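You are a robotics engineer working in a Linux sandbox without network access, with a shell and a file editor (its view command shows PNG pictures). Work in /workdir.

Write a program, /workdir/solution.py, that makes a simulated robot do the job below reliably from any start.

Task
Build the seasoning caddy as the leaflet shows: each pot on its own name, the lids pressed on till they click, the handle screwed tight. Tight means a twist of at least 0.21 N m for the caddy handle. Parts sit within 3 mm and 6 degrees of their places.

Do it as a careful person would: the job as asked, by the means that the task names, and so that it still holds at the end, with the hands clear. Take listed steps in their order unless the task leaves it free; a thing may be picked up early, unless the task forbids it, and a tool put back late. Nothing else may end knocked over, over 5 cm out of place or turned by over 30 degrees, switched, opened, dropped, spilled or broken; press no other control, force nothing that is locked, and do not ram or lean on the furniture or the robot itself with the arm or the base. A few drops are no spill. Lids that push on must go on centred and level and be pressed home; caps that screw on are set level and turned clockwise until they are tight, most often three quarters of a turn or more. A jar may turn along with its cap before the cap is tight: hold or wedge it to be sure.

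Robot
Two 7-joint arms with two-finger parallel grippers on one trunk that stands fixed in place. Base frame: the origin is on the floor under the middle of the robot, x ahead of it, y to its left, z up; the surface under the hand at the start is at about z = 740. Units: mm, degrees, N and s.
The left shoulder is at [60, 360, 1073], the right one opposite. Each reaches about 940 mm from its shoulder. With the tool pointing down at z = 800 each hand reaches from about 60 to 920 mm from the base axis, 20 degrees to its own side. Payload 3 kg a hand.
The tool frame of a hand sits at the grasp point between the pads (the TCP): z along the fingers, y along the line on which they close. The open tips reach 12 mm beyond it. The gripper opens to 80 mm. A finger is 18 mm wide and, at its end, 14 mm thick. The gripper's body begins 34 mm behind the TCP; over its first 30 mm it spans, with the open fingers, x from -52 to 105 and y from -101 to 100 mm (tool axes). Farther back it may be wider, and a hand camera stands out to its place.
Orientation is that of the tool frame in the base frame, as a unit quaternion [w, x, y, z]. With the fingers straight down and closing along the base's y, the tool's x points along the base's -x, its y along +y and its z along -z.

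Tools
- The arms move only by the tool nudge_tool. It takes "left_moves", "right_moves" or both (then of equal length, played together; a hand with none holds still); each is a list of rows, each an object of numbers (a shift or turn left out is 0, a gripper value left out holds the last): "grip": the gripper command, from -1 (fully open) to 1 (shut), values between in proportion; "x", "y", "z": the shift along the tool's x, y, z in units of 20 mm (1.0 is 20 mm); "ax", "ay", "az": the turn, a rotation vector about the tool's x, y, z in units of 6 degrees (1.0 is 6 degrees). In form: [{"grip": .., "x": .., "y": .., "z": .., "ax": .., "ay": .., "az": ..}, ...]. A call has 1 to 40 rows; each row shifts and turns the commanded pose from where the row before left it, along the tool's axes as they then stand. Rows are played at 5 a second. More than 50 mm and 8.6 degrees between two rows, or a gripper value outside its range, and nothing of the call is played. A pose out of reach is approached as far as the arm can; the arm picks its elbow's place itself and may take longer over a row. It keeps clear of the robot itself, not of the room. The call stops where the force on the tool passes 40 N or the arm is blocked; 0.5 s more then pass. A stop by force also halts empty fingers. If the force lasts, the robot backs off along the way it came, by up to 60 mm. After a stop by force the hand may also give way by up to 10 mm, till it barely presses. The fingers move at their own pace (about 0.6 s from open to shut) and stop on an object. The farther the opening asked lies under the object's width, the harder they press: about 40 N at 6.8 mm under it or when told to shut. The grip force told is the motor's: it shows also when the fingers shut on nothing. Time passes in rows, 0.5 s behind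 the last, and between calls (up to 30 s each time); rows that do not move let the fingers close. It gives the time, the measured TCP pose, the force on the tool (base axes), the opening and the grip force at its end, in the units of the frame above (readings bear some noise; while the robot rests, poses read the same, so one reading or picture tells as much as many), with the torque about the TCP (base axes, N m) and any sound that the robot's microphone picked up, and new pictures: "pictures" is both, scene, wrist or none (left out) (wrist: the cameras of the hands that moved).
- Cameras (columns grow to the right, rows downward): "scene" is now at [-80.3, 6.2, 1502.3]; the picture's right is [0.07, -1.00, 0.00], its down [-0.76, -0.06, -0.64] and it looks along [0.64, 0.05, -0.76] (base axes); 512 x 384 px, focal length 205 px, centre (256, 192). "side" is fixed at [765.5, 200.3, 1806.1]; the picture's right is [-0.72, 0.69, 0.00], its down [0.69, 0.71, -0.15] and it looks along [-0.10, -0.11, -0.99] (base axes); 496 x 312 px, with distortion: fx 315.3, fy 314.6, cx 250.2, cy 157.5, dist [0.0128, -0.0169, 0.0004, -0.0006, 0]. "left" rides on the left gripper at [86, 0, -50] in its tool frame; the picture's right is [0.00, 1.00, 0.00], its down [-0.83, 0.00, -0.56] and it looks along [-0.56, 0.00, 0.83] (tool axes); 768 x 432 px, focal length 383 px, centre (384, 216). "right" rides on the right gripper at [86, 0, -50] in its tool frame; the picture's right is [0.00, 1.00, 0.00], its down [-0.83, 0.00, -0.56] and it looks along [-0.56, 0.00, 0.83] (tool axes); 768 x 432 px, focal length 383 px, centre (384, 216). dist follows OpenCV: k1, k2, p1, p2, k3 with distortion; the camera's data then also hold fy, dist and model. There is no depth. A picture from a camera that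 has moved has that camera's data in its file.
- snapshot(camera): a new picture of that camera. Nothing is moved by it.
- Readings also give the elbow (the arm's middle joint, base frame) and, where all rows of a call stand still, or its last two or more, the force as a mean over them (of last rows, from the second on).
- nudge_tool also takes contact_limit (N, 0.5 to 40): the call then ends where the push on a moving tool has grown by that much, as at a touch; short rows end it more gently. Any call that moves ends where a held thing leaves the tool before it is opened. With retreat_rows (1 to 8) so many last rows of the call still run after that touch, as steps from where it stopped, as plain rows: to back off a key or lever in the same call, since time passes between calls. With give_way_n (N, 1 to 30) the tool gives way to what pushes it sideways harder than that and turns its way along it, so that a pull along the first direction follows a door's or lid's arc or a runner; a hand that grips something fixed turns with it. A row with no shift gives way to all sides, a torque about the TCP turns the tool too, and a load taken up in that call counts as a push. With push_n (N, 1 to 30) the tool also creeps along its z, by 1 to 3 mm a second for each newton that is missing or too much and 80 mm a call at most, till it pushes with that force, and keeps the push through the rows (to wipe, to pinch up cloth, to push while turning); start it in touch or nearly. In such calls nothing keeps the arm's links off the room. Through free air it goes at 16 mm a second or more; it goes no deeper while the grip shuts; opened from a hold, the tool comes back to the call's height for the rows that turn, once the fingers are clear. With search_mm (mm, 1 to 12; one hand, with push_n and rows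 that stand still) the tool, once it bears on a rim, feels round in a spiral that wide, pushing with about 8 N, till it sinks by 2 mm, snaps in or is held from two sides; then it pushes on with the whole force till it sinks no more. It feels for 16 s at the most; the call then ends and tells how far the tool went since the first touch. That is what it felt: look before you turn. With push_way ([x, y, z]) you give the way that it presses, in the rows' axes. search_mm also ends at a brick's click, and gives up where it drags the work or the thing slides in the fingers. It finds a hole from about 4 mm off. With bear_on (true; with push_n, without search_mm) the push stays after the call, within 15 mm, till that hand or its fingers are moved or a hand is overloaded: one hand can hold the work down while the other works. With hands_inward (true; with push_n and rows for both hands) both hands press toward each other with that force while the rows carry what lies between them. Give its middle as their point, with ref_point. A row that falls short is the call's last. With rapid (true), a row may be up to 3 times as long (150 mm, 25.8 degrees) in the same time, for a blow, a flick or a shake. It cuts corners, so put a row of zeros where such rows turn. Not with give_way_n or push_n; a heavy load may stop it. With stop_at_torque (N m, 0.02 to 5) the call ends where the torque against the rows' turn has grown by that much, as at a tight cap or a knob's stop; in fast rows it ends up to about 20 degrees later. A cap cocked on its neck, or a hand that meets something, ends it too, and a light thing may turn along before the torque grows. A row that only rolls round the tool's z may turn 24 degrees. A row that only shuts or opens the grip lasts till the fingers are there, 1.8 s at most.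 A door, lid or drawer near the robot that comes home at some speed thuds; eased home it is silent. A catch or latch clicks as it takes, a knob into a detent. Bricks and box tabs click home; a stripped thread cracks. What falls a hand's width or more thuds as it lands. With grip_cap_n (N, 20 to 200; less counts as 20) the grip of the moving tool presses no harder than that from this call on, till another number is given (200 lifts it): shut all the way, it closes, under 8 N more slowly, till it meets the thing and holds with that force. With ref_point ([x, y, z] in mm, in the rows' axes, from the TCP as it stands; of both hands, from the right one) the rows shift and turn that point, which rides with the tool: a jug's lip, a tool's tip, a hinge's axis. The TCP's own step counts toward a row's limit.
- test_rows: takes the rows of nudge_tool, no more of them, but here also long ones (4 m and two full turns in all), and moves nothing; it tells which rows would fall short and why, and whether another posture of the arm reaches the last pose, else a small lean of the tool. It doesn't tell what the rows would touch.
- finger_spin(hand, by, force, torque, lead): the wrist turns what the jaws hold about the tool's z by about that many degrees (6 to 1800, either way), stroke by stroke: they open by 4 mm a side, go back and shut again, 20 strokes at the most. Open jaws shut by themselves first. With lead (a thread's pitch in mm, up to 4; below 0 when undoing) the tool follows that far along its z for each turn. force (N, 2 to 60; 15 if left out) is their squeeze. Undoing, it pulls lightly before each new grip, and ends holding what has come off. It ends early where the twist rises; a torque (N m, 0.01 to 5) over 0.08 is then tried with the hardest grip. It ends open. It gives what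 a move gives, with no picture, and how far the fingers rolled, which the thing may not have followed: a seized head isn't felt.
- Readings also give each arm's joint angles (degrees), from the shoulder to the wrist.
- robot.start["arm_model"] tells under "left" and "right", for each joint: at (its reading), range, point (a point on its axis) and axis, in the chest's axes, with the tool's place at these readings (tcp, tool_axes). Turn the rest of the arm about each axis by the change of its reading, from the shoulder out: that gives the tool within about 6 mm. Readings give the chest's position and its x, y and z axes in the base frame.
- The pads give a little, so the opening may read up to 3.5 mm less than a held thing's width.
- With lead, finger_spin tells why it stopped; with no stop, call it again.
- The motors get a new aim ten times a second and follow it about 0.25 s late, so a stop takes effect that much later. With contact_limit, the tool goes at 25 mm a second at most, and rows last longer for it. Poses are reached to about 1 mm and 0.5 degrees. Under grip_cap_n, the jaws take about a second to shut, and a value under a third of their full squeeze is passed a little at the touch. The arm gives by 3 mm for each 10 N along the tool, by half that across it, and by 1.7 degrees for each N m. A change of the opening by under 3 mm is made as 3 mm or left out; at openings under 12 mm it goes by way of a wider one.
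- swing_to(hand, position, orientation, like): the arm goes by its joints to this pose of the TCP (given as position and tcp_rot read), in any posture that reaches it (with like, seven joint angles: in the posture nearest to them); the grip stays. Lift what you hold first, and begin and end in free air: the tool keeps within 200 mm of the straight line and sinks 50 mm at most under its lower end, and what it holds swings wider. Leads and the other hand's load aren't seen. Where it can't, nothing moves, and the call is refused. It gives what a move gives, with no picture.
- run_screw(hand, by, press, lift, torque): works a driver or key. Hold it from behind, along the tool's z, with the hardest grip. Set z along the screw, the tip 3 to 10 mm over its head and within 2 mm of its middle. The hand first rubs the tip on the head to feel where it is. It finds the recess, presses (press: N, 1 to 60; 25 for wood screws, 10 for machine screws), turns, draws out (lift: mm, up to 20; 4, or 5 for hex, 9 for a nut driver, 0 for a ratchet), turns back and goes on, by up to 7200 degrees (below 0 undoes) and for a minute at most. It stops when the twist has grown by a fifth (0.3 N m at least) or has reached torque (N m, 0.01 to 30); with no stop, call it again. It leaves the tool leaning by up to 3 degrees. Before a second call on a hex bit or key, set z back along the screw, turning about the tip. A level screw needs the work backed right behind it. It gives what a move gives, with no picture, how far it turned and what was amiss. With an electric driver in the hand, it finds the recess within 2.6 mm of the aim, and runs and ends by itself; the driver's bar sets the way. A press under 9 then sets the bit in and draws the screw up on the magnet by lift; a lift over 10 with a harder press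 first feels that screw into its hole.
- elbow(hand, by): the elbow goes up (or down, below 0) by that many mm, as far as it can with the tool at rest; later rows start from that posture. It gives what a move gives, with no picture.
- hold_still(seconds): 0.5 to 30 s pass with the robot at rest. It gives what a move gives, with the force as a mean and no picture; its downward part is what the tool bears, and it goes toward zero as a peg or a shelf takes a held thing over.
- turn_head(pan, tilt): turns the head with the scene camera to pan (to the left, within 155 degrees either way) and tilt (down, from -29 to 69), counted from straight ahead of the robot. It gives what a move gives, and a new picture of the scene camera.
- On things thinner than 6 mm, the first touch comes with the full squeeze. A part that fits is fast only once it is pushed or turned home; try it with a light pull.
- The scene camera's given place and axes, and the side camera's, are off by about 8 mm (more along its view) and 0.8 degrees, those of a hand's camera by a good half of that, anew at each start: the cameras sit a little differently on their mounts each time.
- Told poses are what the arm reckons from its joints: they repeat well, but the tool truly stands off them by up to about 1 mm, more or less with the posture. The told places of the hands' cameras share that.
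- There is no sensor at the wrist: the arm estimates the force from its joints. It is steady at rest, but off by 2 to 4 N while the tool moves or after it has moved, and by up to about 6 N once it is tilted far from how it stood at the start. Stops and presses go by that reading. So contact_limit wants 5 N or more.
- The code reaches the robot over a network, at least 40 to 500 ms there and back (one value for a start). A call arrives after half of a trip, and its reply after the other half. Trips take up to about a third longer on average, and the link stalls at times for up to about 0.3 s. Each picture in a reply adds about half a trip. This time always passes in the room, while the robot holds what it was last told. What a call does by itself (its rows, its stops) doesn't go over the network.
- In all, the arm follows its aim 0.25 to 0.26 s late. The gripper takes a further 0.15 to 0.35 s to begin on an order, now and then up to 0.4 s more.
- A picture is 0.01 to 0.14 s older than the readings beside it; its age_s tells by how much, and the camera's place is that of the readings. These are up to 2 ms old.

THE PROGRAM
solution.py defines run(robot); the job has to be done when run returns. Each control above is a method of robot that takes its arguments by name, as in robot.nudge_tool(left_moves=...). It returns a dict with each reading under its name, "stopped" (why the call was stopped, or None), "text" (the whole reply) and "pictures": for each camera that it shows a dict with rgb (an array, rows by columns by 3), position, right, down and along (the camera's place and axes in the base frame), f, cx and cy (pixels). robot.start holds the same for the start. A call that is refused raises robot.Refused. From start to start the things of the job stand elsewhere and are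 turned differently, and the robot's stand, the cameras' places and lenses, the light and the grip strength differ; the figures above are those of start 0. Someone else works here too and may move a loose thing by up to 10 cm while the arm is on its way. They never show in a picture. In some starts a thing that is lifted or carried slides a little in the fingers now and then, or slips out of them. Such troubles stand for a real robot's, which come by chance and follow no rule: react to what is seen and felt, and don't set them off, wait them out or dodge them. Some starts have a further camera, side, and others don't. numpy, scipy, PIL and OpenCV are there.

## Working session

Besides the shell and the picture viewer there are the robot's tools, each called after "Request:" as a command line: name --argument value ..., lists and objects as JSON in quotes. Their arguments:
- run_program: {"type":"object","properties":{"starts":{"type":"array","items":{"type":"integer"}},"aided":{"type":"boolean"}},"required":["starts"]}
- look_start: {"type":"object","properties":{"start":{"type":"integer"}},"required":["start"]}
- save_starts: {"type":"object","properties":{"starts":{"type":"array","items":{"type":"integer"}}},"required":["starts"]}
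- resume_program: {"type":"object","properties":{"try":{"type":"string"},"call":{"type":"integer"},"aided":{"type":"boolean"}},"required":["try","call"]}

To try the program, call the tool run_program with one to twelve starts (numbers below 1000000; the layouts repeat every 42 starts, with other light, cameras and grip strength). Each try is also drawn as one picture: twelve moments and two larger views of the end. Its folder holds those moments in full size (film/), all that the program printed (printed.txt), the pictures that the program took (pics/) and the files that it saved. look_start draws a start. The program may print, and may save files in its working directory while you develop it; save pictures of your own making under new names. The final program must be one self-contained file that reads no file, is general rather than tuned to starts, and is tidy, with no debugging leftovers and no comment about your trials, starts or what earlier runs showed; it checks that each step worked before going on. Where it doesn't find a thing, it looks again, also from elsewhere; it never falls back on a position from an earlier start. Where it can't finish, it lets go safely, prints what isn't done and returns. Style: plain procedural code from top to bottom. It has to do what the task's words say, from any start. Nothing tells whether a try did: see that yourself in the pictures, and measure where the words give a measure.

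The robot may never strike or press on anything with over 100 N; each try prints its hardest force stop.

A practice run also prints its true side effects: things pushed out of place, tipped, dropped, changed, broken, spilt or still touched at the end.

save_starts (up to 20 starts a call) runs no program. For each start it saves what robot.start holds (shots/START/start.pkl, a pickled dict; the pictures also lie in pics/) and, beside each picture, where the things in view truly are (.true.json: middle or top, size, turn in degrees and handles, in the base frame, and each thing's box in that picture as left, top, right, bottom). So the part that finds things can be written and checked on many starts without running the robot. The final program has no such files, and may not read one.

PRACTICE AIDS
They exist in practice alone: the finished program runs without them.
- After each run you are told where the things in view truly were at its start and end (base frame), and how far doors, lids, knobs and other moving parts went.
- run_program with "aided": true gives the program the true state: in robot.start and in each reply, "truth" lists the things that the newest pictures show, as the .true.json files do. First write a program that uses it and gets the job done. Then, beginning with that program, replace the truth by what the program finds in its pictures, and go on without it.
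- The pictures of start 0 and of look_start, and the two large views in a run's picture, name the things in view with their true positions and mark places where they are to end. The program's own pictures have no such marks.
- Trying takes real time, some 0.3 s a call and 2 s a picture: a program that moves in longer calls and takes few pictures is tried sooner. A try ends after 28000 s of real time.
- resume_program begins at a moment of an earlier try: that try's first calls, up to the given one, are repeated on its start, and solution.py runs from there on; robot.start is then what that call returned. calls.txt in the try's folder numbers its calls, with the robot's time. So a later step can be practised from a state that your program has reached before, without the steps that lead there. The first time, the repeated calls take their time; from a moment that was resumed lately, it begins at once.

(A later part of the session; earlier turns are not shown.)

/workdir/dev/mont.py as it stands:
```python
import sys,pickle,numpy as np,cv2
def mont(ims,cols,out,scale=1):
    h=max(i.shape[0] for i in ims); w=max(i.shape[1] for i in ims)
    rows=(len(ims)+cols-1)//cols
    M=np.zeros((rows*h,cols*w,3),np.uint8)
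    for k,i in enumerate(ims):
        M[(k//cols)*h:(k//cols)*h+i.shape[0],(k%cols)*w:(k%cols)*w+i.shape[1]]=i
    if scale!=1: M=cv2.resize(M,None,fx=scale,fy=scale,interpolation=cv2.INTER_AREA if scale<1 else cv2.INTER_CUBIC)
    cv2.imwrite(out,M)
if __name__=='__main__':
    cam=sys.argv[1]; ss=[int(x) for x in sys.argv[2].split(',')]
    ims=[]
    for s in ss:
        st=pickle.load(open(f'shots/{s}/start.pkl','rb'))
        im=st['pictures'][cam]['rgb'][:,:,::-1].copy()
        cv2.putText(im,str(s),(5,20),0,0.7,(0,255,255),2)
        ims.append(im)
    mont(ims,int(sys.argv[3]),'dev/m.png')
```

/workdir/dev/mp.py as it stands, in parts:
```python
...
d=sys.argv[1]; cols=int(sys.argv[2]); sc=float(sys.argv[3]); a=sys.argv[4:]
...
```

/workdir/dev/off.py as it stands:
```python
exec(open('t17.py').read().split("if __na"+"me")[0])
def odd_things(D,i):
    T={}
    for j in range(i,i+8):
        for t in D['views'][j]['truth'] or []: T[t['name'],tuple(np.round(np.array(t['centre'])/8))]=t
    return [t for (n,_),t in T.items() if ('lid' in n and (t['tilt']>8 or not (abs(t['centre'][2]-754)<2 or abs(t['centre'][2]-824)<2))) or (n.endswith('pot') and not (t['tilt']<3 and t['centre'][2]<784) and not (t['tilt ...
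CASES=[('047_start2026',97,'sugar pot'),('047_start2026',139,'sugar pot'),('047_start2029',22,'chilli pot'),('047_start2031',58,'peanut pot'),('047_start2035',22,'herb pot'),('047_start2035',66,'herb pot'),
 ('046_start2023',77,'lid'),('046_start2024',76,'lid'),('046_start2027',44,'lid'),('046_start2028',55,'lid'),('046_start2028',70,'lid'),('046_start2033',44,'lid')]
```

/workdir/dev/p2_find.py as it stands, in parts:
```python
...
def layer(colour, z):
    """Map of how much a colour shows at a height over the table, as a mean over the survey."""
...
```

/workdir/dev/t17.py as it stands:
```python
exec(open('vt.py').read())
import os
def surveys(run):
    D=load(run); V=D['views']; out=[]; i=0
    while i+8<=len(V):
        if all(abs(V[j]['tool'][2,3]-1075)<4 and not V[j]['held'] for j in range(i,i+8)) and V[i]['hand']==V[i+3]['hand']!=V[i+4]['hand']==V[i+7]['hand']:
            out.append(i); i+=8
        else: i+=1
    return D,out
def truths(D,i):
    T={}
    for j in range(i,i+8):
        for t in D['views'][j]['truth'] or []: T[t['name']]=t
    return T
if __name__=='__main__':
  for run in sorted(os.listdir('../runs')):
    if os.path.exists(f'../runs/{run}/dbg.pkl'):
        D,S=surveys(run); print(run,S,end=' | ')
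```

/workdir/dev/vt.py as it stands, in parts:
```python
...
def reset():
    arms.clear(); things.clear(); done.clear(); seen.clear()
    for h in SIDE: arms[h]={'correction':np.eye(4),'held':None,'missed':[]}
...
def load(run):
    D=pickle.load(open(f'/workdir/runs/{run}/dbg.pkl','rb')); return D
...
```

Request:
run_program --starts '[3000,3001,3002,3003,3004,3005,3006,3007,3008,3009]'

```text
start 3000: the program ran to its end; ended at 1020 s after 584 calls; force stops 0; side effects: none; picture: runs/052_start3000/film.png
truly, at the start (base frame, mm): caddy base middle [552.0, -33.0, 766.0], turned -85.0 degrees; caddy well plate middle [823.0, -379.0, 741.0], turned 93.0 degrees; chilli seasoning pot middle [936.0, 320.0, 775.0], turned 154.0 degrees; sugar seasoning pot middle [523.0, 214.0, 775.0], turned -132.0 degrees; peanut seasoning pot middle [748.0, 221.0, 775.0], turned 16.0 degrees; herb seasoning pot middle [637.0, 156.0, 775.0], turned 115.0 degrees; seasoning pot lid middle [457.0, 305.0, 754.0], turned -94.0 degrees; seasoning pot lid middle [709.0, 316.0, 754.0], turned -121.0 degrees; seasoning pot lid middle [765.0, 49.0, 754.0], turned 28.0 degrees; seasoning pot lid middle [814.0, -235.0, 754.0], turned 157.0 degrees; caddy handle middle [490.0, -203.0, 754.0], turned -173.0 degrees; wooden plate rest middle [630.0, -220.0, 747.0], turned -90.0 degrees; wooden peg stand middle [620.0, -355.0, 751.0], turned -90.0 degrees; caddy leaflet middle [946.0, 32.0, 873.0], turned -88.0 degrees
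truly, at the end (base frame, mm): caddy base middle [553.0, -34.0, 766.0], turned -85.0 degrees; caddy well plate middle [553.0, -34.0, 777.0], turned -175.0 degrees; chilli seasoning pot middle [508.0, 3.0, 782.0], turned 73.0 degrees; sugar seasoning pot middle [515.0, -79.0, 782.0], turned -128.0 degrees; peanut seasoning pot middle [592.0, 11.0, 782.0], turned -50.0 degrees; herb seasoning pot middle [600.0, -73.0, 782.0], turned 97.0 degrees; seasoning pot lid middle [508.0, 3.0, 824.0], turned -124.0 degrees; seasoning pot lid middle [600.0, -73.0, 824.0], turned -157.0 degrees; seasoning pot lid middle [515.0, -79.0, 824.0], turned 8.0 degrees; seasoning pot lid middle [592.0, 11.0, 824.0], turned -177.0 degrees; caddy handle middle [553.0, -34.0, 837.0], turned -112.0 degrees; wooden peg stand middle [620.0, -355.0, 751.0], turned -90.0 degrees; wooden plate rest middle [630.0, -220.0, 747.0], turned -90.0 degrees
The caddy is built.

start 3001: the program ran to its end; ended at 870 s after 522 calls; force stops 0; side effects: none; picture: runs/052_start3001/film.png
truly, at the start (base frame, mm): caddy base middle [664.0, 91.0, 766.0], turned -89.0 degrees; caddy well plate middle [558.0, -111.0, 741.0], turned -83.0 degrees; chilli seasoning pot middle [875.0, 363.0, 775.0], turned 69.0 degrees; sugar seasoning pot middle [633.0, 262.0, 775.0], turned -64.0 degrees; peanut seasoning pot middle [489.0, 130.0, 775.0], turned 145.0 degrees; herb seasoning pot middle [752.0, 317.0, 775.0], turned -96.0 degrees; seasoning pot lid middle [804.0, 109.0, 754.0], turned -59.0 degrees; seasoning pot lid middle [492.0, 306.0, 754.0], turned -46.0 degrees; seasoning pot lid middle [492.0, 35.0, 754.0], turned -60.0 degrees; seasoning pot lid middle [754.0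, -284.0, 754.0], turned -150.0 degrees; caddy handle middle [821.0, -208.0, 754.0], turned -78.0 degrees; wooden plate rest middle [744.0, -113.0, 747.0], turned -94.0 degrees; wooden peg stand middle [620.0, -305.0, 751.0], turned -90.0 degrees
truly, at the end (base frame, mm): caddy base middle [666.0, 94.0, 766.0], turned -89.0 degrees; caddy well plate middle [666.0, 93.0, 777.0], turned -89.0 degrees; chilli seasoning pot middle [623.0, 134.0, 782.0], turned -44.0 degrees; sugar seasoning pot middle [626.0, 51.0, 782.0], turned -69.0 degrees; peanut seasoning pot middle [708.0, 136.0, 782.0], turned 94.0 degrees; herb seasoning pot middle [709.0, 53.0, 782.0], turned -118.0 degrees; seasoning pot lid middle [623.0, 134.0, 824.0], turned 73.0 degrees; seasoning pot lid middle [626.0, 51.0, 824.0], turned -67.0 degrees; seasoning pot lid middle [708.0, 136.0, 824.0], turned -42.0 degrees; seasoning pot lid middle [709.0, 53.0, 824.0], turned -124.0 degrees; caddy handle middle [666.0, 94.0, 837.0], turned -32.0 degrees; wooden peg stand middle [620.0, -305.0, 751.0], turned -90.0 degrees
The caddy is built.

start 3002: the program ran to its end; ended at 1070 s after 614 calls; force stops 0; side effects: none; picture: runs/052_start3002/film.png
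truly, at the start (base frame, mm): caddy base middle [670.0, 80.0, 766.0], turned -90.0 degrees; caddy well plate middle [815.0, -266.0, 741.0], turned 10.0 degrees; chilli seasoning pot middle [848.0, 369.0, 775.0], turned -102.0 degrees; sugar seasoning pot middle [604.0, 296.0, 775.0], turned -114.0 degrees; peanut seasoning pot middle [498.0, 27.0, 775.0], turned -65.0 degrees; herb seasoning pot middle [718.0, 258.0, 775.0], turned 30.0 degrees; seasoning pot lid middle [690.0, 341.0, 754.0], turned 84.0 degrees; seasoning pot lid middle [479.0, 139.0, 754.0], turned 47.0 degrees; seasoning pot lid middle [790.0, -100.0, 754.0], turned 19.0 degrees; seasoning pot lid middle [801.0, 7.0, 754.0], turned -164.0 degrees; caddy handle middle [612.0, -17.0, 754.0], turned -89.0 degrees; wooden plate rest middle [607.0, -174.0, 747.0], turned -100.0 degrees; wooden peg stand middle [620.0, -305.0, 751.0], turned -90.0 degrees
truly, at the end (base frame, mm): caddy base middle [670.0, 80.0, 766.0], turned -90.0 degrees; caddy well plate middle [670.0, 80.0, 777.0], turned 90.0 degrees; chilli seasoning pot middle [628.0, 122.0, 782.0], turned -125.0 degrees; sugar seasoning pot middle [627.0, 38.0, 782.0], turned 118.0 degrees; peanut seasoning pot middle [712.0, 123.0, 782.0], turned -47.0 degrees; herb seasoning pot middle [713.0, 39.0, 782.0], turned -2.0 degrees; seasoning pot lid middle [712.0, 123.0, 824.0], turned 65.0 degrees; seasoning pot lid middle [713.0, 39.0, 824.0], turned 28.0 degrees; seasoning pot lid middle [627.0, 38.0, 824.0], turned 34.0 degrees; seasoning pot lid middle [628.0, 122.0, 824.0], turned -146.0 degrees; caddy handle middle [670.0, 80.0, 837.0], turned -68.0 degrees; wooden peg stand middle [620.0, -305.0, 751.0], turned -90.0 degrees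; wooden plate rest middle [607.0, -174.0, 747.0], turned -100.0 degrees
The caddy is built.

start 3003: the program ran to its end; ended at 1258 s after 625 calls; force stops 0; side effects: none; picture: runs/052_start3003/film.png
truly, at the start (base frame, mm): caddy base middle [668.0, 122.0, 766.0], turned -90.0 degrees; caddy well plate middle [425.0, -10.0, 741.0], turned 61.0 degrees; chilli seasoning pot middle [720.0, 341.0, 775.0], turned 104.0 degrees; sugar seasoning pot middle [801.0, 202.0, 775.0], turned 96.0 degrees; peanut seasoning pot middle [545.0, 407.0, 775.0], turned 161.0 degrees; herb seasoning pot middle [759.0, 441.0, 775.0], turned -4.0 degrees; seasoning pot lid middle [463.0, 162.0, 754.0], turned -109.0 degrees; seasoning pot lid middle [592.0, 283.0, 754.0], turned -66.0 degrees; seasoning pot lid middle [876.0, -152.0, 754.0], turned 4.0 degrees; seasoning pot lid middle [734.0, -307.0, 754.0], turned 119.0 degrees; caddy handle middle [796.0, -54.0, 754.0], turned 4.0 degrees; wooden plate rest middle [630.0, -120.0, 747.0], turned -90.0 degrees; wooden peg stand middle [620.0, -255.0, 751.0], turned -90.0 degrees
truly, at the end (base frame, mm): caddy base middle [667.0, 121.0, 766.0], turned -90.0 degrees; caddy well plate middle [666.0, 120.0, 777.0], turned 90.0 degrees; chilli seasoning pot middle [623.0, 162.0, 782.0], turned 92.0 degrees; sugar seasoning pot middle [624.0, 78.0, 782.0], turned -23.0 degrees; peanut seasoning pot middle [708.0, 162.0, 782.0], turned 138.0 degrees; herb seasoning pot middle [304.0, -184.0, 767.0], turned 117.0 degrees; seasoning pot lid middle [463.0, 162.0, 754.0], turned -109.0 degrees; seasoning pot lid middle [592.0, 283.0, 754.0], turned -66.0 degrees; seasoning pot lid middle [876.0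, -152.0, 754.0], turned 4.0 degrees; seasoning pot lid middle [734.0, -307.0, 754.0], turned 119.0 degrees; caddy handle middle [796.0, -54.0, 754.0], turned 4.0 degrees; wooden peg stand middle [620.0, -255.0, 751.0], turned -90.0 degrees
Not done: herb pot, lid 1, lid 2, lid 3, lid 4, handle

start 3004: the program ran to its end; ended at 951 s after 538 calls; force stops 0; side effects: none; picture: runs/052_start3004/film.png
truly, at the start (base frame, mm): caddy base middle [566.0, -102.0, 766.0], turned 9.0 degrees; caddy well plate middle [623.0, -318.0, 755.0], turned -92.0 degrees; chilli seasoning pot middle [767.0, -18.0, 775.0], turned 177.0 degrees; sugar seasoning pot middle [689.0, 108.0, 775.0], turned 92.0 degrees; peanut seasoning pot middle [796.0, 209.0, 775.0], turned 43.0 degrees; herb seasoning pot middle [565.0, 194.0, 775.0], turned -67.0 degrees; seasoning pot lid middle [611.0, 95.0, 754.0], turned -74.0 degrees; seasoning pot lid middle [466.0, 125.0, 754.0], turned 6.0 degrees; seasoning pot lid middle [770.0, -144.0, 754.0], turned -108.0 degrees; seasoning pot lid middle [747.0, -479.0, 754.0], turned -135.0 degrees; caddy handle middle [687.0, -549.0, 754.0], turned -36.0 degrees; wooden plate rest middle [623.0, -318.0, 747.0], turned -92.0 degrees; wooden peg stand middle [620.0, -455.0, 751.0], turned -90.0 degrees
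truly, at the end (base frame, mm): caddy base middle [566.0, -103.0, 766.0], turned 8.0 degrees; caddy well plate middle [567.0, -102.0, 777.0], turned -81.0 degrees; chilli seasoning pot middle [531.0, -151.0, 782.0], turned -142.0 degrees; sugar seasoning pot middle [615.0, -137.0, 782.0], turned 72.0 degrees; peanut seasoning pot middle [518.0, -66.0, 782.0], turned 11.0 degrees; herb seasoning pot middle [601.0, -55.0, 782.0], turned -71.0 degrees; seasoning pot lid middle [601.0, -55.0, 824.0], turned -84.0 degrees; seasoning pot lid middle [518.0, -66.0, 824.0], turned -12.0 degrees; seasoning pot lid middle [615.0, -137.0, 824.0], turned -103.0 degrees; seasoning pot lid middle [531.0, -151.0, 824.0], turned -132.0 degrees; caddy handle middle [566.0, -103.0, 837.0], turned 17.0 degrees; wooden peg stand middle [620.0, -455.0, 751.0], turned -90.0 degrees; wooden plate rest middle [623.0, -317.0, 747.0], turned -92.0 degrees
The caddy is built.

start 3005: the program ran to its end; ended at 1072 s after 625 calls; force stops 0; side effects: none; picture: runs/052_start3005/film.png
truly, at the start (base frame, mm): caddy base middle [801.0, 42.0, 766.0], turned -84.0 degrees; caddy well plate middle [684.0, -168.0, 755.0], turned -89.0 degrees; chilli seasoning pot middle [607.0, 78.0, 775.0], turned -10.0 degrees; sugar seasoning pot middle [757.0, 261.0, 775.0], turned 80.0 degrees; peanut seasoning pot middle [716.0, 437.0, 775.0], turned 157.0 degrees; herb seasoning pot middle [640.0, 180.0, 775.0], turned 88.0 degrees; seasoning pot lid middle [511.0, 29.0, 754.0], turned 148.0 degrees; seasoning pot lid middle [831.0, 362.0, 754.0], turned -48.0 degrees; seasoning pot lid middle [607.0, -22.0, 754.0], turned -22.0 degrees; seasoning pot lid middle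 [848.0, -231.0, 754.0], turned 159.0 degrees; caddy handle middle [799.0, -276.0, 754.0], turned 94.0 degrees; wooden plate rest middle [684.0, -168.0, 747.0], turned -89.0 degrees; wooden peg stand middle [715.0, -350.0, 751.0], turned -71.0 degrees
truly, at the end (base frame, mm): caddy base middle [801.0, 42.0, 766.0], turned -84.0 degrees; caddy well plate middle [802.0, 42.0, 777.0], turned -84.0 degrees; chilli seasoning pot middle [756.0, 80.0, 782.0], turned -19.0 degrees; sugar seasoning pot middle [765.0, -3.0, 782.0], turned 137.0 degrees; peanut seasoning pot middle [839.0, 88.0, 782.0], turned -169.0 degrees; herb seasoning pot middle [847.0, 5.0, 782.0], turned 115.0 degrees; seasoning pot lid middle [765.0, -3.0, 824.0], turned 135.0 degrees; seasoning pot lid middle [847.0, 5.0, 824.0], turned -12.0 degrees; seasoning pot lid middle [839.0, 88.0, 824.0], turned 65.0 degrees; seasoning pot lid middle [756.0, 80.0, 824.0], turned 137.0 degrees; caddy handle middle [801.0, 42.0, 837.0], turned -173.0 degrees
The caddy is built.

start 3006: the program ran to its end; ended at 929 s after 528 calls; force stops 0; side effects: none; picture: runs/052_start3006/film.png
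truly, at the start (base frame, mm): caddy base middle [650.0, -77.0, 766.0], turned -88.0 degrees; caddy well plate middle [577.0, -275.0, 755.0], turned -2.0 degrees; chilli seasoning pot middle [789.0, 237.0, 775.0], turned -71.0 degrees; sugar seasoning pot middle [631.0, 91.0, 775.0], turned -40.0 degrees; peanut seasoning pot middle [672.0, 195.0, 775.0], turned -169.0 degrees; herb seasoning pot middle [492.0, 33.0, 775.0], turned 14.0 degrees; seasoning pot lid middle [562.0, 267.0, 754.0], turned -119.0 degrees; seasoning pot lid middle [489.0, 174.0, 754.0], turned -37.0 degrees; seasoning pot lid middle [792.0, -108.0, 754.0], turned -41.0 degrees; seasoning pot lid middle [853.0, -300.0, 754.0], turned 56.0 degrees; caddy handle middle [624.0, -499.0, 754.0], turned -37.0 degrees; wooden plate rest middle [630.0, -270.0, 747.0], turned -90.0 degrees; wooden peg stand middle [599.0, -431.0, 751.0], turned -85.0 degrees
truly, at the end (base frame, mm): caddy base middle [647.0, -76.0, 766.0], turned -88.0 degrees; caddy well plate middle [648.0, -75.0, 777.0], turned 2.0 degrees; chilli seasoning pot middle [604.0, -33.0, 782.0], turned -97.0 degrees; sugar seasoning pot middle [607.0, -118.0, 782.0], turned -26.0 degrees; peanut seasoning pot middle [689.0, -32.0, 782.0], turned 130.0 degrees; herb seasoning pot middle [691.0, -116.0, 782.0], turned -7.0 degrees; seasoning pot lid middle [689.0, -32.0, 824.0], turned -141.0 degrees; seasoning pot lid middle [691.0, -116.0, 824.0], turned -67.0 degrees; seasoning pot lid middle [604.0, -33.0, 824.0], turned -180.0 degrees; seasoning pot lid middle [607.0, -118.0, 824.0], turned 74.0 degrees; caddy handle middle [647.0, -76.0, 837.0], turned 18.0 degrees; wooden peg stand middle [599.0, -431.0, 751.0], turned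 -85.0 degrees; wooden plate rest middle [630.0, -269.0, 747.0], turned -90.0 degrees
The caddy is built.

start 3007: the program ran to its end; ended at 987 s after 581 calls; force stops 0; side effects: none; picture: runs/052_start3007/film.png
truly, at the start (base frame, mm): caddy base middle [670.0, 30.0, 766.0], turned -90.0 degrees; caddy well plate middle [735.0, -157.0, 751.0], turned 87.0 degrees; chilli seasoning pot middle [747.0, 200.0, 775.0], turned -81.0 degrees; sugar seasoning pot middle [544.0, 336.0, 775.0], turned 18.0 degrees; peanut seasoning pot middle [495.0, 159.0, 775.0], turned -80.0 degrees; herb seasoning pot middle [726.0, 359.0, 775.0], turned 160.0 degrees; seasoning pot lid middle [609.0, 207.0, 754.0], turned -169.0 degrees; seasoning pot lid middle [643.0, 358.0, 754.0], turned 166.0 degrees; seasoning pot lid middle [502.0, -115.0, 754.0], turned 137.0 degrees; seasoning pot lid middle [805.0, 25.0, 754.0], turned 51.0 degrees; caddy handle middle [449.0, -325.0, 754.0], turned -101.0 degrees; wooden plate rest middle [630.0, -220.0, 747.0], turned -90.0 degrees; wooden peg stand middle [461.0, -268.0, 751.0], turned -51.0 degrees
truly, at the end (base frame, mm): caddy base middle [668.0, 31.0, 766.0], turned -90.0 degrees; caddy well plate middle [667.0, 31.0, 777.0], turned 90.0 degrees; chilli seasoning pot middle [626.0, 73.0, 782.0], turned -95.0 degrees; sugar seasoning pot middle [626.0, -10.0, 782.0], turned -28.0 degrees; peanut seasoning pot middle [711.0, 73.0, 782.0], turned -64.0 degrees; herb seasoning pot middle [708.0, -10.0, 782.0], turned 116.0 degrees; seasoning pot lid middle [626.0, -10.0, 824.0], turned 172.0 degrees; seasoning pot lid middle [708.0, -10.0, 824.0], turned 139.0 degrees; seasoning pot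 lid middle [711.0, 73.0, 824.0], turned 161.0 degrees; seasoning pot lid middle [626.0, 73.0, 824.0], turned -99.0 degrees; caddy handle middle [668.0, 31.0, 837.0], turned -128.0 degrees; wooden peg stand middle [461.0, -268.0, 751.0], turned -51.0 degrees; wooden plate rest middle [629.0, -220.0, 747.0], turned -89.0 degrees
The caddy is built.

start 3008: the program ran to its end; ended at 943 s after 551 calls; force stops 0; side effects: none; picture: runs/052_start3008/film.png
truly, at the start (base frame, mm): caddy base middle [753.0, -37.0, 766.0], turned -58.0 degrees; caddy well plate middle [636.0, -263.0, 755.0], turned -176.0 degrees; chilli seasoning pot middle [901.0, 271.0, 775.0], turned -57.0 degrees; sugar seasoning pot middle [802.0, 341.0, 775.0], turned 50.0 degrees; peanut seasoning pot middle [536.0, 268.0, 775.0], turned 124.0 degrees; herb seasoning pot middle [751.0, 136.0, 775.0], turned 141.0 degrees; seasoning pot lid middle [531.0, 26.0, 754.0], turned 73.0 degrees; seasoning pot lid middle [601.0, 145.0, 754.0], turned -120.0 degrees; seasoning pot lid middle [815.0, -249.0, 754.0], turned 43.0 degrees; seasoning pot lid middle [580.0, -75.0, 754.0], turned 85.0 degrees; caddy handle middle [874.0, -379.0, 754.0], turned -44.0 degrees; wooden plate rest middle [680.0, -270.0, 747.0], turned -90.0 degrees; wooden peg stand middle [670.0, -405.0, 751.0], turned -90.0 degrees
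truly, at the end (base frame, mm): caddy base middle [753.0, -40.0, 766.0], turned -59.0 degrees; caddy well plate middle [754.0, -40.0, 777.0], turned 121.0 degrees; chilli seasoning pot middle [696.0, -26.0, 782.0], turned -52.0 degrees; sugar seasoning pot middle [740.0, -97.0, 782.0], turned 32.0 degrees; peanut seasoning pot middle [768.0, 17.0, 782.0], turned 94.0 degrees; herb seasoning pot middle [812.0, -55.0, 782.0], turned 157.0 degrees; seasoning pot lid middle [696.0, -26.0, 824.0], turned 61.0 degrees; seasoning pot lid middle [740.0, -97.0, 824.0], turned -141.0 degrees; seasoning pot lid middle [812.0, -55.0, 824.0], turned 57.0 degrees; seasoning pot lid middle [768.0, 17.0, 824.0], turned 99.0 degrees; caddy handle middle [753.0, -40.0, 837.0], turned 16.0 degrees; wooden peg stand middle [670.0, -405.0, 751.0], turned -90.0 degrees; wooden plate rest middle [675.0, -266.0, 747.0], turned -89.0 degrees
The caddy is built.

start 3009: the program ran to its end; ended at 966 s after 586 calls; force stops 0; side effects: none; picture: runs/052_start3009/film.png
truly, at the start (base frame, mm): caddy base middle [720.0, 80.0, 766.0], turned -90.0 degrees; caddy well plate middle [634.0, -123.0, 754.0], turned 103.0 degrees; chilli seasoning pot middle [783.0, 312.0, 775.0], turned -53.0 degrees; sugar seasoning pot middle [833.0, 216.0, 775.0], turned -171.0 degrees; peanut seasoning pot middle [687.0, 266.0, 775.0], turned -99.0 degrees; herb seasoning pot middle [695.0, 439.0, 775.0], turned 130.0 degrees; seasoning pot lid middle [563.0, 208.0, 754.0], turned -119.0 degrees; seasoning pot lid middle [542.0, 329.0, 754.0], turned -6.0 degrees; seasoning pot lid middle [814.0, -150.0, 754.0], turned -56.0 degrees; seasoning pot lid middle [907.0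, -214.0, 754.0], turned -17.0 degrees; caddy handle middle [612.0, -344.0, 754.0], turned 176.0 degrees; wooden plate rest middle [678.0, -171.0, 747.0], turned -93.0 degrees; wooden peg stand middle [682.0, -311.0, 751.0], turned -84.0 degrees
truly, at the end (base frame, mm): caddy base middle [720.0, 80.0, 766.0], turned -90.0 degrees; caddy well plate middle [720.0, 80.0, 777.0], turned 90.0 degrees; chilli seasoning pot middle [677.0, 122.0, 782.0], turned -70.0 degrees; sugar seasoning pot middle [679.0, 38.0, 782.0], turned -113.0 degrees; peanut seasoning pot middle [761.0, 121.0, 782.0], turned -109.0 degrees; herb seasoning pot middle [761.0, 37.0, 782.0], turned 83.0 degrees; seasoning pot lid middle [761.0, 121.0, 824.0], turned -121.0 degrees; seasoning pot lid middle [761.0, 37.0, 824.0], turned -28.0 degrees; seasoning pot lid middle [677.0, 122.0, 824.0], turned -48.0 degrees; seasoning pot lid middle [679.0, 38.0, 824.0], turned -54.0 degrees; caddy handle middle [720.0, 80.0, 837.0], turned -45.0 degrees; wooden peg stand middle [682.0, -311.0, 751.0], turned -84.0 degrees
The caddy is built.
```

```bash
cd /workdir; ls runs/052_start3003 runs/052_start3003/pics | head -30; ls runs/052_start3003/pics | wc -l; wc runs/052_start3003/calls.txt; sed -n 100,106p runs/052_start3003/calls.txt | cut -c1-300; grep -n -i "left the tool\|thud\|refus\|block" runs/052_start300*/calls.txt | cut -c1-260
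```

```text
runs/052_start3003:
calls.txt
film
film.png
pics
printed.txt
solution.py

runs/052_start3003/pics:
000_left.json
000_left.png
000_right.json
000_right.png
000_scene.json
000_scene.png
000_side.json
000_side.png
005_left.json
005_left.png
007_left.json
007_left.png
011_left.json
011_left.png
013_left.json
013_left.png
018_right.json
018_right.png
021_right.json
021_right.png
023_right.json
318
  625  2500 13780 runs/052_start3003/calls.txt
100 189.0 s snapshot
101 191.3 s nudge_tool
102 194.0 s nudge_tool
103 194.3 s snapshot
104 196.3 s nudge_tool
105 199.7 s nudge_tool
106 200.6 s nudge_tool
```

View /workdir/runs/052_start3003/film.png

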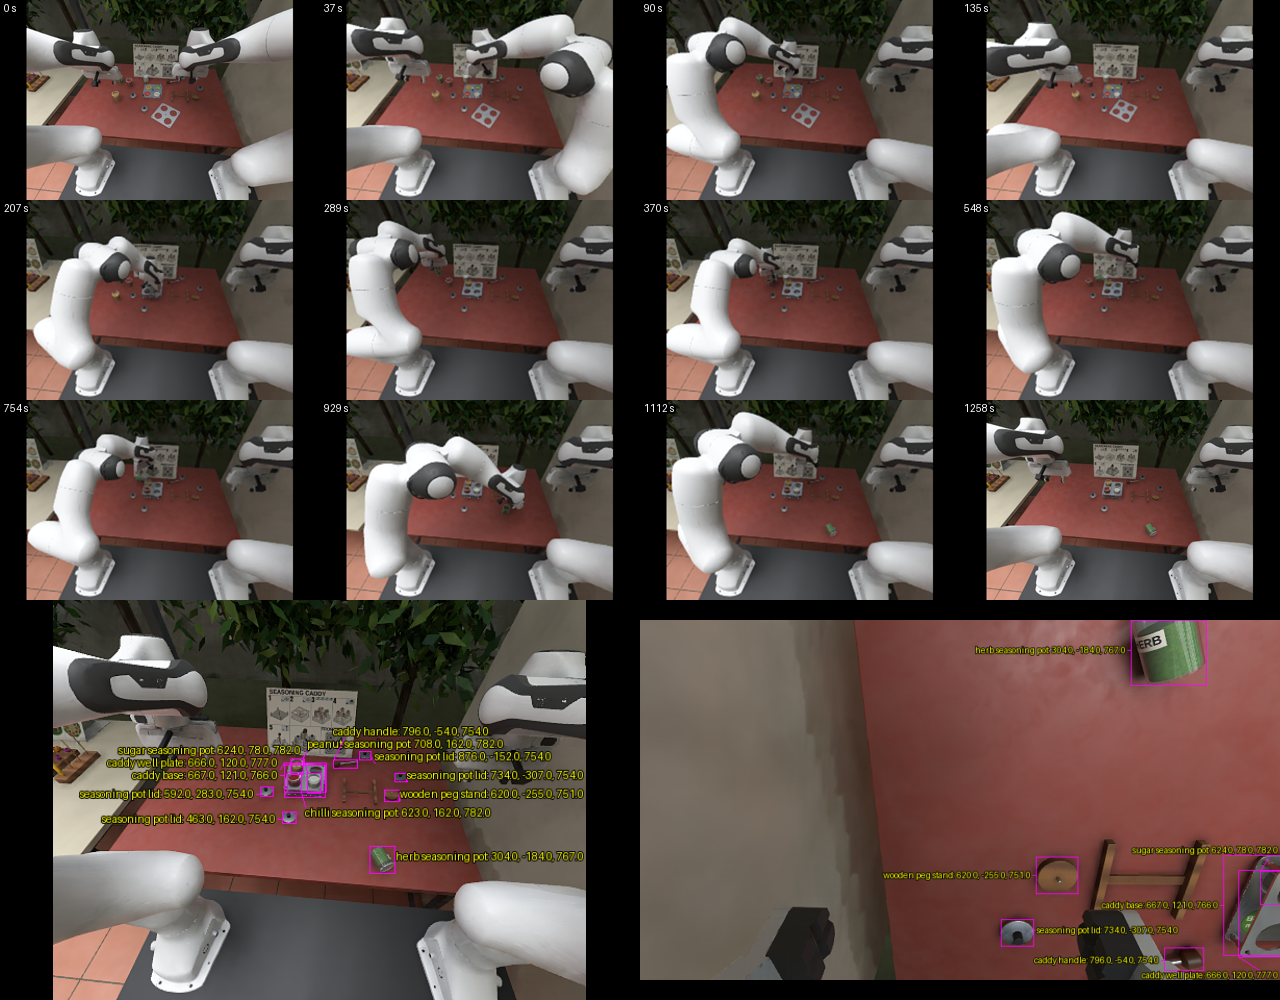

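```bash
cd /workdir/runs/052_start3003; cat pics/005_left.json | head -c 900; echo; python3 - <<'EOF'
import json,glob,re
calls={int(l.split()[0]):l.split() for l in open('calls.txt') if l.split() and l.split()[0].isdigit()}
out=[]
for f in sorted(glob.glob('pics/*.json')):
    if 'true' in f: continue
    n=int(f[5:8]); d=json.load(open(f))
    if n==0: continue
    p=d['position']
    out.append(f"{n}{f[9]}@{float(calls[n][1]):.0f}({p[0]:.0f},{p[1]:.0f},{p[2]:.0f})")
print(' '.join(out[20:]))
EOF
```

```text
{"position": [380.8, 90.2, 1137.2], "right": [-0.0036, 1.0, -0.0037], "down": [0.8979, 0.0048, 0.4404], "along": [0.4404, -0.0017, -0.8979], "f": 383.2, "cx": 384.0, "cy": 216.0, "age_s": 0.023}Traceback (most recent call last):
  File "<stdin>", line 9, in <module>
KeyError: 626
```

```bash
cd /workdir/runs/052_start3003; cat > /workdir/dev/pl.py <<'EOF'
import json,glob,sys
calls={int(l.split()[0]):l.split() for l in open('calls.txt') if l.split() and l.split()[0].isdigit()}
out=[]
for f in sorted(glob.glob('pics/*.json')):
    if 'true' in f: continue
    n=int(f[5:8]); d=json.load(open(f))
    if n==0 or n not in calls: continue
    p=d['position']
    if p[2]>1110 and out and out[-1].startswith('S'): continue
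    out.append(("S" if p[2]>1110 else "")+f"{n}{f[9]}@{float(calls[n][1]):.0f}"+("" if p[2]>1110 else f"({p[0]:.0f},{p[1]:.0f},{p[2]:.0f})"))
print(' '.join(out))
EOF
python3 /workdir/dev/pl.py; cat /workdir/dev/mp.py
```

```text
S5l@8 30r@49(516,2,979) 35r@56(674,17,955) 39r@62(565,39,955) 42r@67(568,150,955) 49l@94(484,194,981) 52l@97(621,48,956) 55l@100(586,152,956) 57l@108(684,206,955) 64l@119(402,74,918) 76l@136(399,73,829) S86l@166 110l@207(437,94,917) 122l@226(435,92,829) 125l@234(606,181,926) 138l@257(606,182,935) 144l@268(458,399,923) 153l@283(457,399,874) 157l@289(626,189,949) 170l@308(624,187,929) 177l@318(672,433,924) 185l@358(671,432,874) S194l@367 219l@405(712,288,910) 222l@440(680,351,920) S237l@462 260l@516(731,249,910) 263l@518(695,310,921) S278l@558 300l@603(500,185,1030) 302l@606(609,288,1030) 304l@609(757,270,1030) 308l@616(509,36,1030) 310l@619(629,-52,1030) 316l@643(632,342,924) S320l@650 342l@692(501,187,1031) 344l@693(609,288,1030) 346l@695(758,271,1031) 351l@705(509,37,1031) 353l@708(629,-52,1031) 359l@716(576,289,924) 367l@726(576,288,874) 370l@732(541,191,948) 382l@766(541,191,932) 387l@775(715,217,924) S399l@794 422l@841(741,135,925) 430l@864(739,136,875) 434l@872(595,159,946) 446l@889(596,161,931) 451l@899(721,233,910) 454l@904(692,297,921) 483r@954(385,-212,884) 486r@957(341,-167,924) 515l@1025(406,-92,924) 524l@1042(403,-90,874) S532l@1052 554r@1095(393,-293,885) 557r@1113(341,-255,924) S574r@1138 597l@1194(501,186,1031) 599l@1197(609,288,1031) 601l@1200(757,270,1030) 605l@1205(510,36,1031) 607l@1208(629,-53,1030) S612l@1226
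import sys,cv2,glob
sys.path.insert(0,'/workdir/dev')
from mont import mont
# usage: mp.py rundir cols scale [r] names...
d=sys.argv[1]; cols=int(sys.argv[2]); sc=float(sys.argv[3]); a=sys.argv[4:]
rot=a[0]=='r'
if rot: a=a[1:]
ims=[]
for n in a:
    for f in sorted(glob.glob(f'{d}/pics/{n}*.png')):
        im=cv2.imread(f)
        if rot: im=im[::-1,::-1].copy()
        cv2.putText(im,f.split('/')[-1][:-4],(5,20),0,0.6,(0,255,255),2)
        ims.append(im)
mont(ims,cols,'/workdir/dev/m.png',sc)
```

```bash
cd /workdir/runs/052_start3003; python3 /workdir/dev/mp.py . 3 0.55 r 177 185 219 260 316 451 454 483 486 554 557 574; sed -n '186,192p;222,236p;263,277p;454,482p;486,511p;554,573p' calls.txt | awk '{printf "%s:%s:%s ", $1,$2,substr($4,1,5)}'
```

```text
186:358.2:snaps 187:359.4:nudge 188:360.8:nudge 189:361.1:snaps 190:363.0:nudge 191:364.1:nudge 192:365.1:nudge 222:439.6:swing 223:441.4:nudge 224:441.7:snaps 225:442.9:nudge 226:444.3:nudge 227:444.5:snaps 228:446.6:nudge 229:447.6:nudge 230:448.5:nudge 231:449.5:nudge 232:450.4:nudge 233:454.0:nudge 234:456.6:nudge 235:458.5:nudge 236:459.8:nudge 263:518.4:snaps 264:520.8:nudge 265:521.1:snaps 266:522.3:nudge 267:527.0:swing 268:527.9:nudge 269:528.2:snaps 270:530.7:nudge 271:531.0:snaps 272:548.4:nudge 273:549.4:nudge 274:552.8:swing 275:554.4:nudge 276:554.6:snaps 277:556.0:nudge 454:903.7:nudge 455:904.7:nudge 456:907.3:nudge 457:908.2:nudge 458:909.6:nudge 459:910.9:nudge 460:912.9:nudge 461:916.8:nudge 462:918.5:nudge 463:921.5:swing 464:924.8:swing 465:926.3:nudge 466:926.6:snaps 467:928.6:nudge 468:929.6:nudge 469:930.5:nudge 470:934.1:nudge 471:936.6:nudge 472:938.5:nudge 473:940.4:nudge 474:940.7:snaps 475:942.6:nudge 476:944.3:nudge 477:945.9:nudge 478:947.8:nudge 479:948.8:nudge 480:950.0:nudge 481:951.9:swing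 482:952.2:snaps 486:957.4:snaps 487:960.6:swing 488:960.8:snaps 489:962.4:nudge 490:964.0:nudge 491:966.9:swing 492:967.2:snaps 493:970.0:swing 494:970.3:snaps 495:972.2:swing 496:972.5:snaps 497:975.6:swing 498:975.9:snaps 499:999.8:nudge 500:1002.9:swing 501:1004.2:nudge 502:1005.8:nudge 503:1006.1:snaps 504:1007.5:nudge 505:1008.8:nudge 506:1009.0:snaps 507:1011.6:nudge 508:1012.8:nudge 509:1013.7:nudge 510:1014.7:nudge 511:1015.6:nudge 554:1094.6:nudge 555:1094.9:snaps 556:1111.7:nudge 557:1112.7:nudge 558:1115.5:swing 559:1115.7:snaps 560:1117.9:swing 561:1118.1:snaps 562:1120.8:swing 563:1121.0:snaps 564:1124.2:swing 565:1124.5:snaps 566:1125.7:nudge 567:1126.9:nudge 568:1129.4:swing 569:1129.7:snaps 570:1132.7:swing 571:1132.9:snaps 572:1135.0:swing 573:1135.2:snaps 
```

View /workdir/dev/m.png

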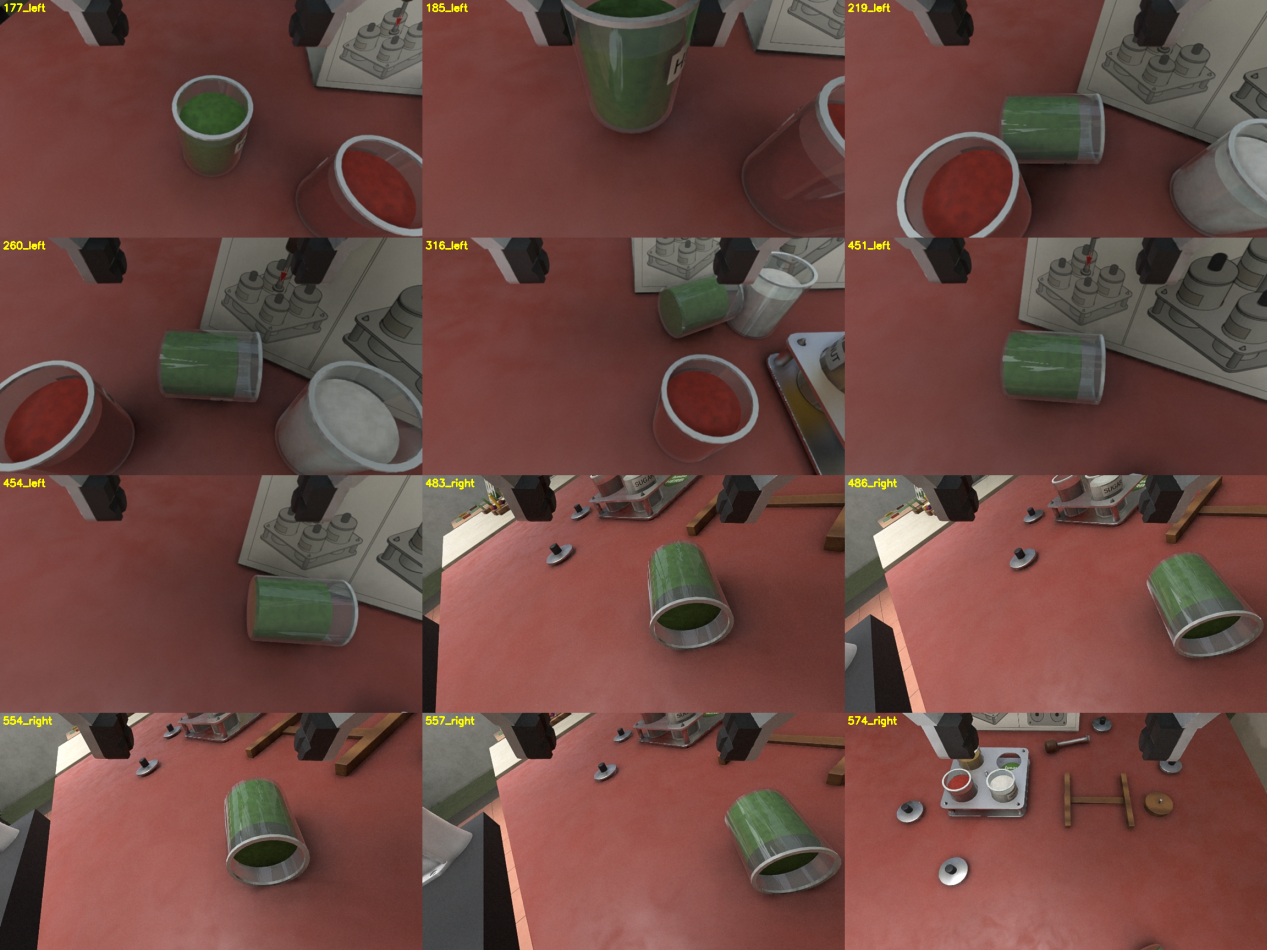

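```bash
cd /workdir/runs/052_start3003; cat > /workdir/dev/pl.py <<'EOF'
# usage (in a run folder): pl.py from to  -> calls with the pictures they took
import json,glob,sys
calls=[l.split() for l in open('calls.txt') if l.split() and l.split()[0].isdigit()]
pics=[f for f in sorted(glob.glob('pics/*.json')) if 'true' not in f and not f.startswith('pics/000')]
out=[];k=0;last=0
for c in calls:
    s=c[3][0]+f"{float(c[1])-last:.1f}" if c[3]!='snapshot' else ''
    if c[3]=='swing_to': s='W'
    if c[3]=='snapshot':
        f=pics[k]; k+=1; p=json.load(open(f))['position']
        s='S' if p[2]>1110 else f"\n[{c[0]} {float(c[1]):.0f}s pic{f[5:10]} {p[0]:.0f},{p[1]:.0f},{p[2]:.0f}]"
    last=float(c[1])
    if int(sys.argv[1])<=int(c[0])<=int(sys.argv[2]): out.append(s)
print(' '.join(out))
EOF
python3 /workdir/dev/pl.py 175 640; python3 /workdir/dev/mp.py . 3 0.55 r 199 222 242 263 283 387 515 524 537 577 580 583
```

```text
W S W S W S n30.2 n1.2 n1.2 W n1.9 
[186 358s pic219_l 712,288,910] n1.2 n1.4 
[189 361s pic222_l 680,351,920] n1.9 n1.1 n1.0 n0.9 n1.0 n3.3 n2.6 n1.8 n1.4 n1.9 n0.9 n2.0 W S W S W S W S n1.1 n1.2 W S W S W S W S n30.3 n1.2 W n1.8 
[224 442s pic260_l 731,249,910] n1.2 n1.4 
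[227 444s pic263_l 695,310,921] n2.1 n1.0 n0.9 n1.0 n0.9 n3.6 n2.6 n1.9 n1.3 n2.0 n1.0 n1.9 W S W S W S W S n1.2 n1.3 W S W S W S W S n21.1 W n1.0 
[261 516s pic300_l 500,185,1030] n2.4 
[263 518s pic302_l 609,288,1030] n2.4 
[265 521s pic304_l 757,270,1030] n1.2 W n0.9 
[269 528s pic308_l 509,36,1030] n2.5 
[271 531s pic310_l 629,-52,1030] n17.4 n1.0 W n1.6 
[276 555s pic316_l 632,342,924] n1.4 n1.6 W S W S W S W S n1.2 n1.8 W S W S W S W S n15.6 n1.1 W n0.9 
[301 604s pic342_l 501,187,1031] n2.4 
[303 606s pic344_l 609,288,1030] n2.4 
[305 609s pic346_l 758,271,1031] n1.2 W n0.9 
[309 616s pic351_l 509,37,1031] n2.6 
[311 619s pic353_l 629,-52,1031] n18.1 n1.0 W n1.8 
[316 643s pic359_l 576,289,924] n1.3 n1.0 n0.9 n3.4 n2.6 n1.8 n2.0 
[324 657s pic367_l 576,288,874] n1.9 n1.8 
[327 660s pic370_l 541,191,948] n2.0 n2.5 n1.0 n0.9 n1.1 n6.5 n1.0 n1.4 n2.0 n1.3 
[338 680s pic382_l 541,191,932] n5.9 n1.5 W n1.6 
[343 692s pic387_l 715,217,924] n1.3 n0.9 n1.0 n3.6 n2.2 n0.9 n1.0 n1.9 n1.0 n1.7 W S W S W S W S n1.1 n1.2 W S W S W S W S n14.8 n1.2 W n1.6 
[376 754s pic422_l 741,135,925] n1.2 n1.0 n0.9 n3.6 n2.6 n2.2 n2.0 
[384 768s pic430_l 739,136,875] n2.0 n2.4 n2.5 
[388 775s pic434_l 595,159,946] n1.6 n2.4 n1.1 n1.0 n0.9 n6.4 n1.0 n1.3 n2.0 n1.3 
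[399 794s pic446_l 596,161,931] n9.7 n1.6 W n1.9 
[404 810s pic451_l 721,233,910] n1.1 n1.5 
[407 813s pic454_l 692,297,921] n2.5 n1.7 n0.9 n1.0 n1.0 n3.5 n2.6 n1.8 n2.0 n1.4 n3.0 n3.0 n1.5 n1.0 n0.9 n1.0 n2.7 n1.0 n1.4 n1.1 n2.0 n12.1 n2.0 W W n1.4 n2.1 
[435 872s pic483_r 385,-212,884] n1.5 n1.9 
[438 876s pic486_r 341,-167,924] n1.9 n1.1 n1.0 n0.9 n1.0 n3.7 n2.7 n1.0 n2.0 n2.0 n1.6 n1.5 W n2.4 n1.0 n0.9 n1.0 n2.6 n0.9 n1.4 n1.3 n2.0 n3.9 n1.7 W W n1.5 
[466 927s pic515_l 406,-92,924] n2.0 n1.0 n0.9 n3.6 n2.5 n1.9 n1.9 
[474 941s pic524_l 403,-90,874] n1.9 n1.7 n1.6 n1.9 n1.0 n1.2 W S W S W S W S n1.6 n1.6 W S W S W S W S n23.9 W n1.3 n1.6 
[503 1006s pic554_r 393,-293,885] n1.4 n1.3 
[506 1009s pic557_r 341,-255,924] n2.6 n1.2 n0.9 n1.0 n0.9 n3.8 n2.9 n0.9 n1.9 n1.9 n1.6 n1.7 n1.7 n2.0 n1.2 W S W S W n1.8 S W S n1.2 n1.4 n1.1 e1.0 W S W S W S W S W n1.0 
[545 1080s pic597_l 501,186,1031] n2.5 
[547 1082s pic599_l 609,288,1031] n2.4 
[549 1085s pic601_l 757,270,1030] n1.2 W n1.0 
[553 1092s pic605_l 510,36,1031] n2.4 
[555 1095s pic607_l 629,-53,1030] n16.8 n1.0 W S W S W S W S n1.2 n1.2 W S W S W S W S n12.6 W n1.8 
[579 1156s pic632_l 500,184,1031] n2.4 
[581 1159s pic634_l 610,287,1031] n2.5 
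[583 1161s pic636_l 757,271,1030] n1.3 W n1.1 
[587 1169s pic640_l 510,36,1030] n2.6 
[589 1172s pic643_l 629,-53,1031] n14.6 n1.0 W S W S W S W S n1.2 n1.3 W S W S W S W S n12.5 W n0.9 
[613 1227s pic667_l 500,186,1030] n2.4 
[615 1229s pic669_l 609,288,1031] n2.6 
[617 1232s pic671_l 757,271,1031] n1.2 W n1.0 
[621 1239s pic676_l 509,37,1030] n2.5 
[623 1242s pic678_l 629,-52,1030] n12.3 W
```

```bash
cd /workdir/dev; cat > t38.py <<'EOF'
exec(open('off.py').read())
import cv2
ims=[]
for run in ('051_start2046','051_start2049'):
    reset(); D=load(run); use(D,range(0,8))
    t=layer('table',3)+layer('red',3)
    im=np.uint8(np.dstack([layer('grey',3),layer('green',3)+layer('wood',3),t]).clip(0,1)*255)
    for x in range(300,1100,100): im[int((x-240)/2.5),::4]=255
    for y in range(-700,800,100): im[::4,int((y+800)/2.5)]=255
    ims.append(im[::-1,::-1])
cv2.imwrite('m.png',np.hstack(ims))
EOF
python3 t38.py; python3 - <<'EOF'
import json,numpy as np
# table's near edge from the scene camera of several starts
import cv2,glob
for f in sorted(glob.glob('/workdir/runs/05[12]_*/pics/000_scene.json'))[::2]:
    d=json.load(open(f)); im=cv2.imread(f[:-4]+'png').astype(float)+4
    X=np.arange(100,400,2.5); P=np.c_[X,0*X,0*X+740]-d['position']
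    u=d['f']*(P@d['right'])/(P@d['along'])+d['cx']; v=d['f']*(P@d['down'])/(P@d['along'])+d['cy']
    c=im[v.astype(int),u.astype(int)]; r=np.log(c[:,2]/c[:,1]); ok=abs(r-r[-10])<0.12
    print(f.split('/')[3],X[np.where(~ok)[0].max()+1] if (~ok).any() else None,end=' | ')
EOF
```

```text
051_start2046 315.0 | 051_start2048 205.0 | 051_start2050 220.0 | 051_start2052 232.5 | 052_start3000 217.5 | 052_start3002 230.0 | 052_start3004 212.5 | 052_start3006 220.0 | 052_start3008 287.5 | 
```

View /workdir/dev/m.png

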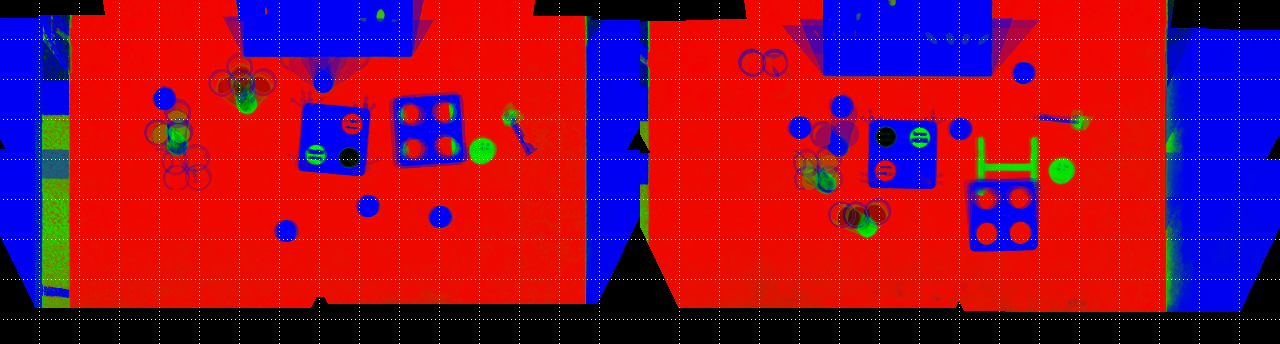

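```bash
cd /workdir; cat > solution.py <<'EOF'
def run(robot):
    s = robot.start
    print({k: v for k, v in s.items() if k.startswith('left_') and 'joint' not in k}, s['stopped'])
    r = robot.snapshot(camera='left')
    print([(t['name'], t['centre'], t['tilt'], t.get('yaw_deg')) for t in r['truth'] if 'pot' in t['name'] and 'lid' not in t['name']])
EOF
```

```text
(no output)
```

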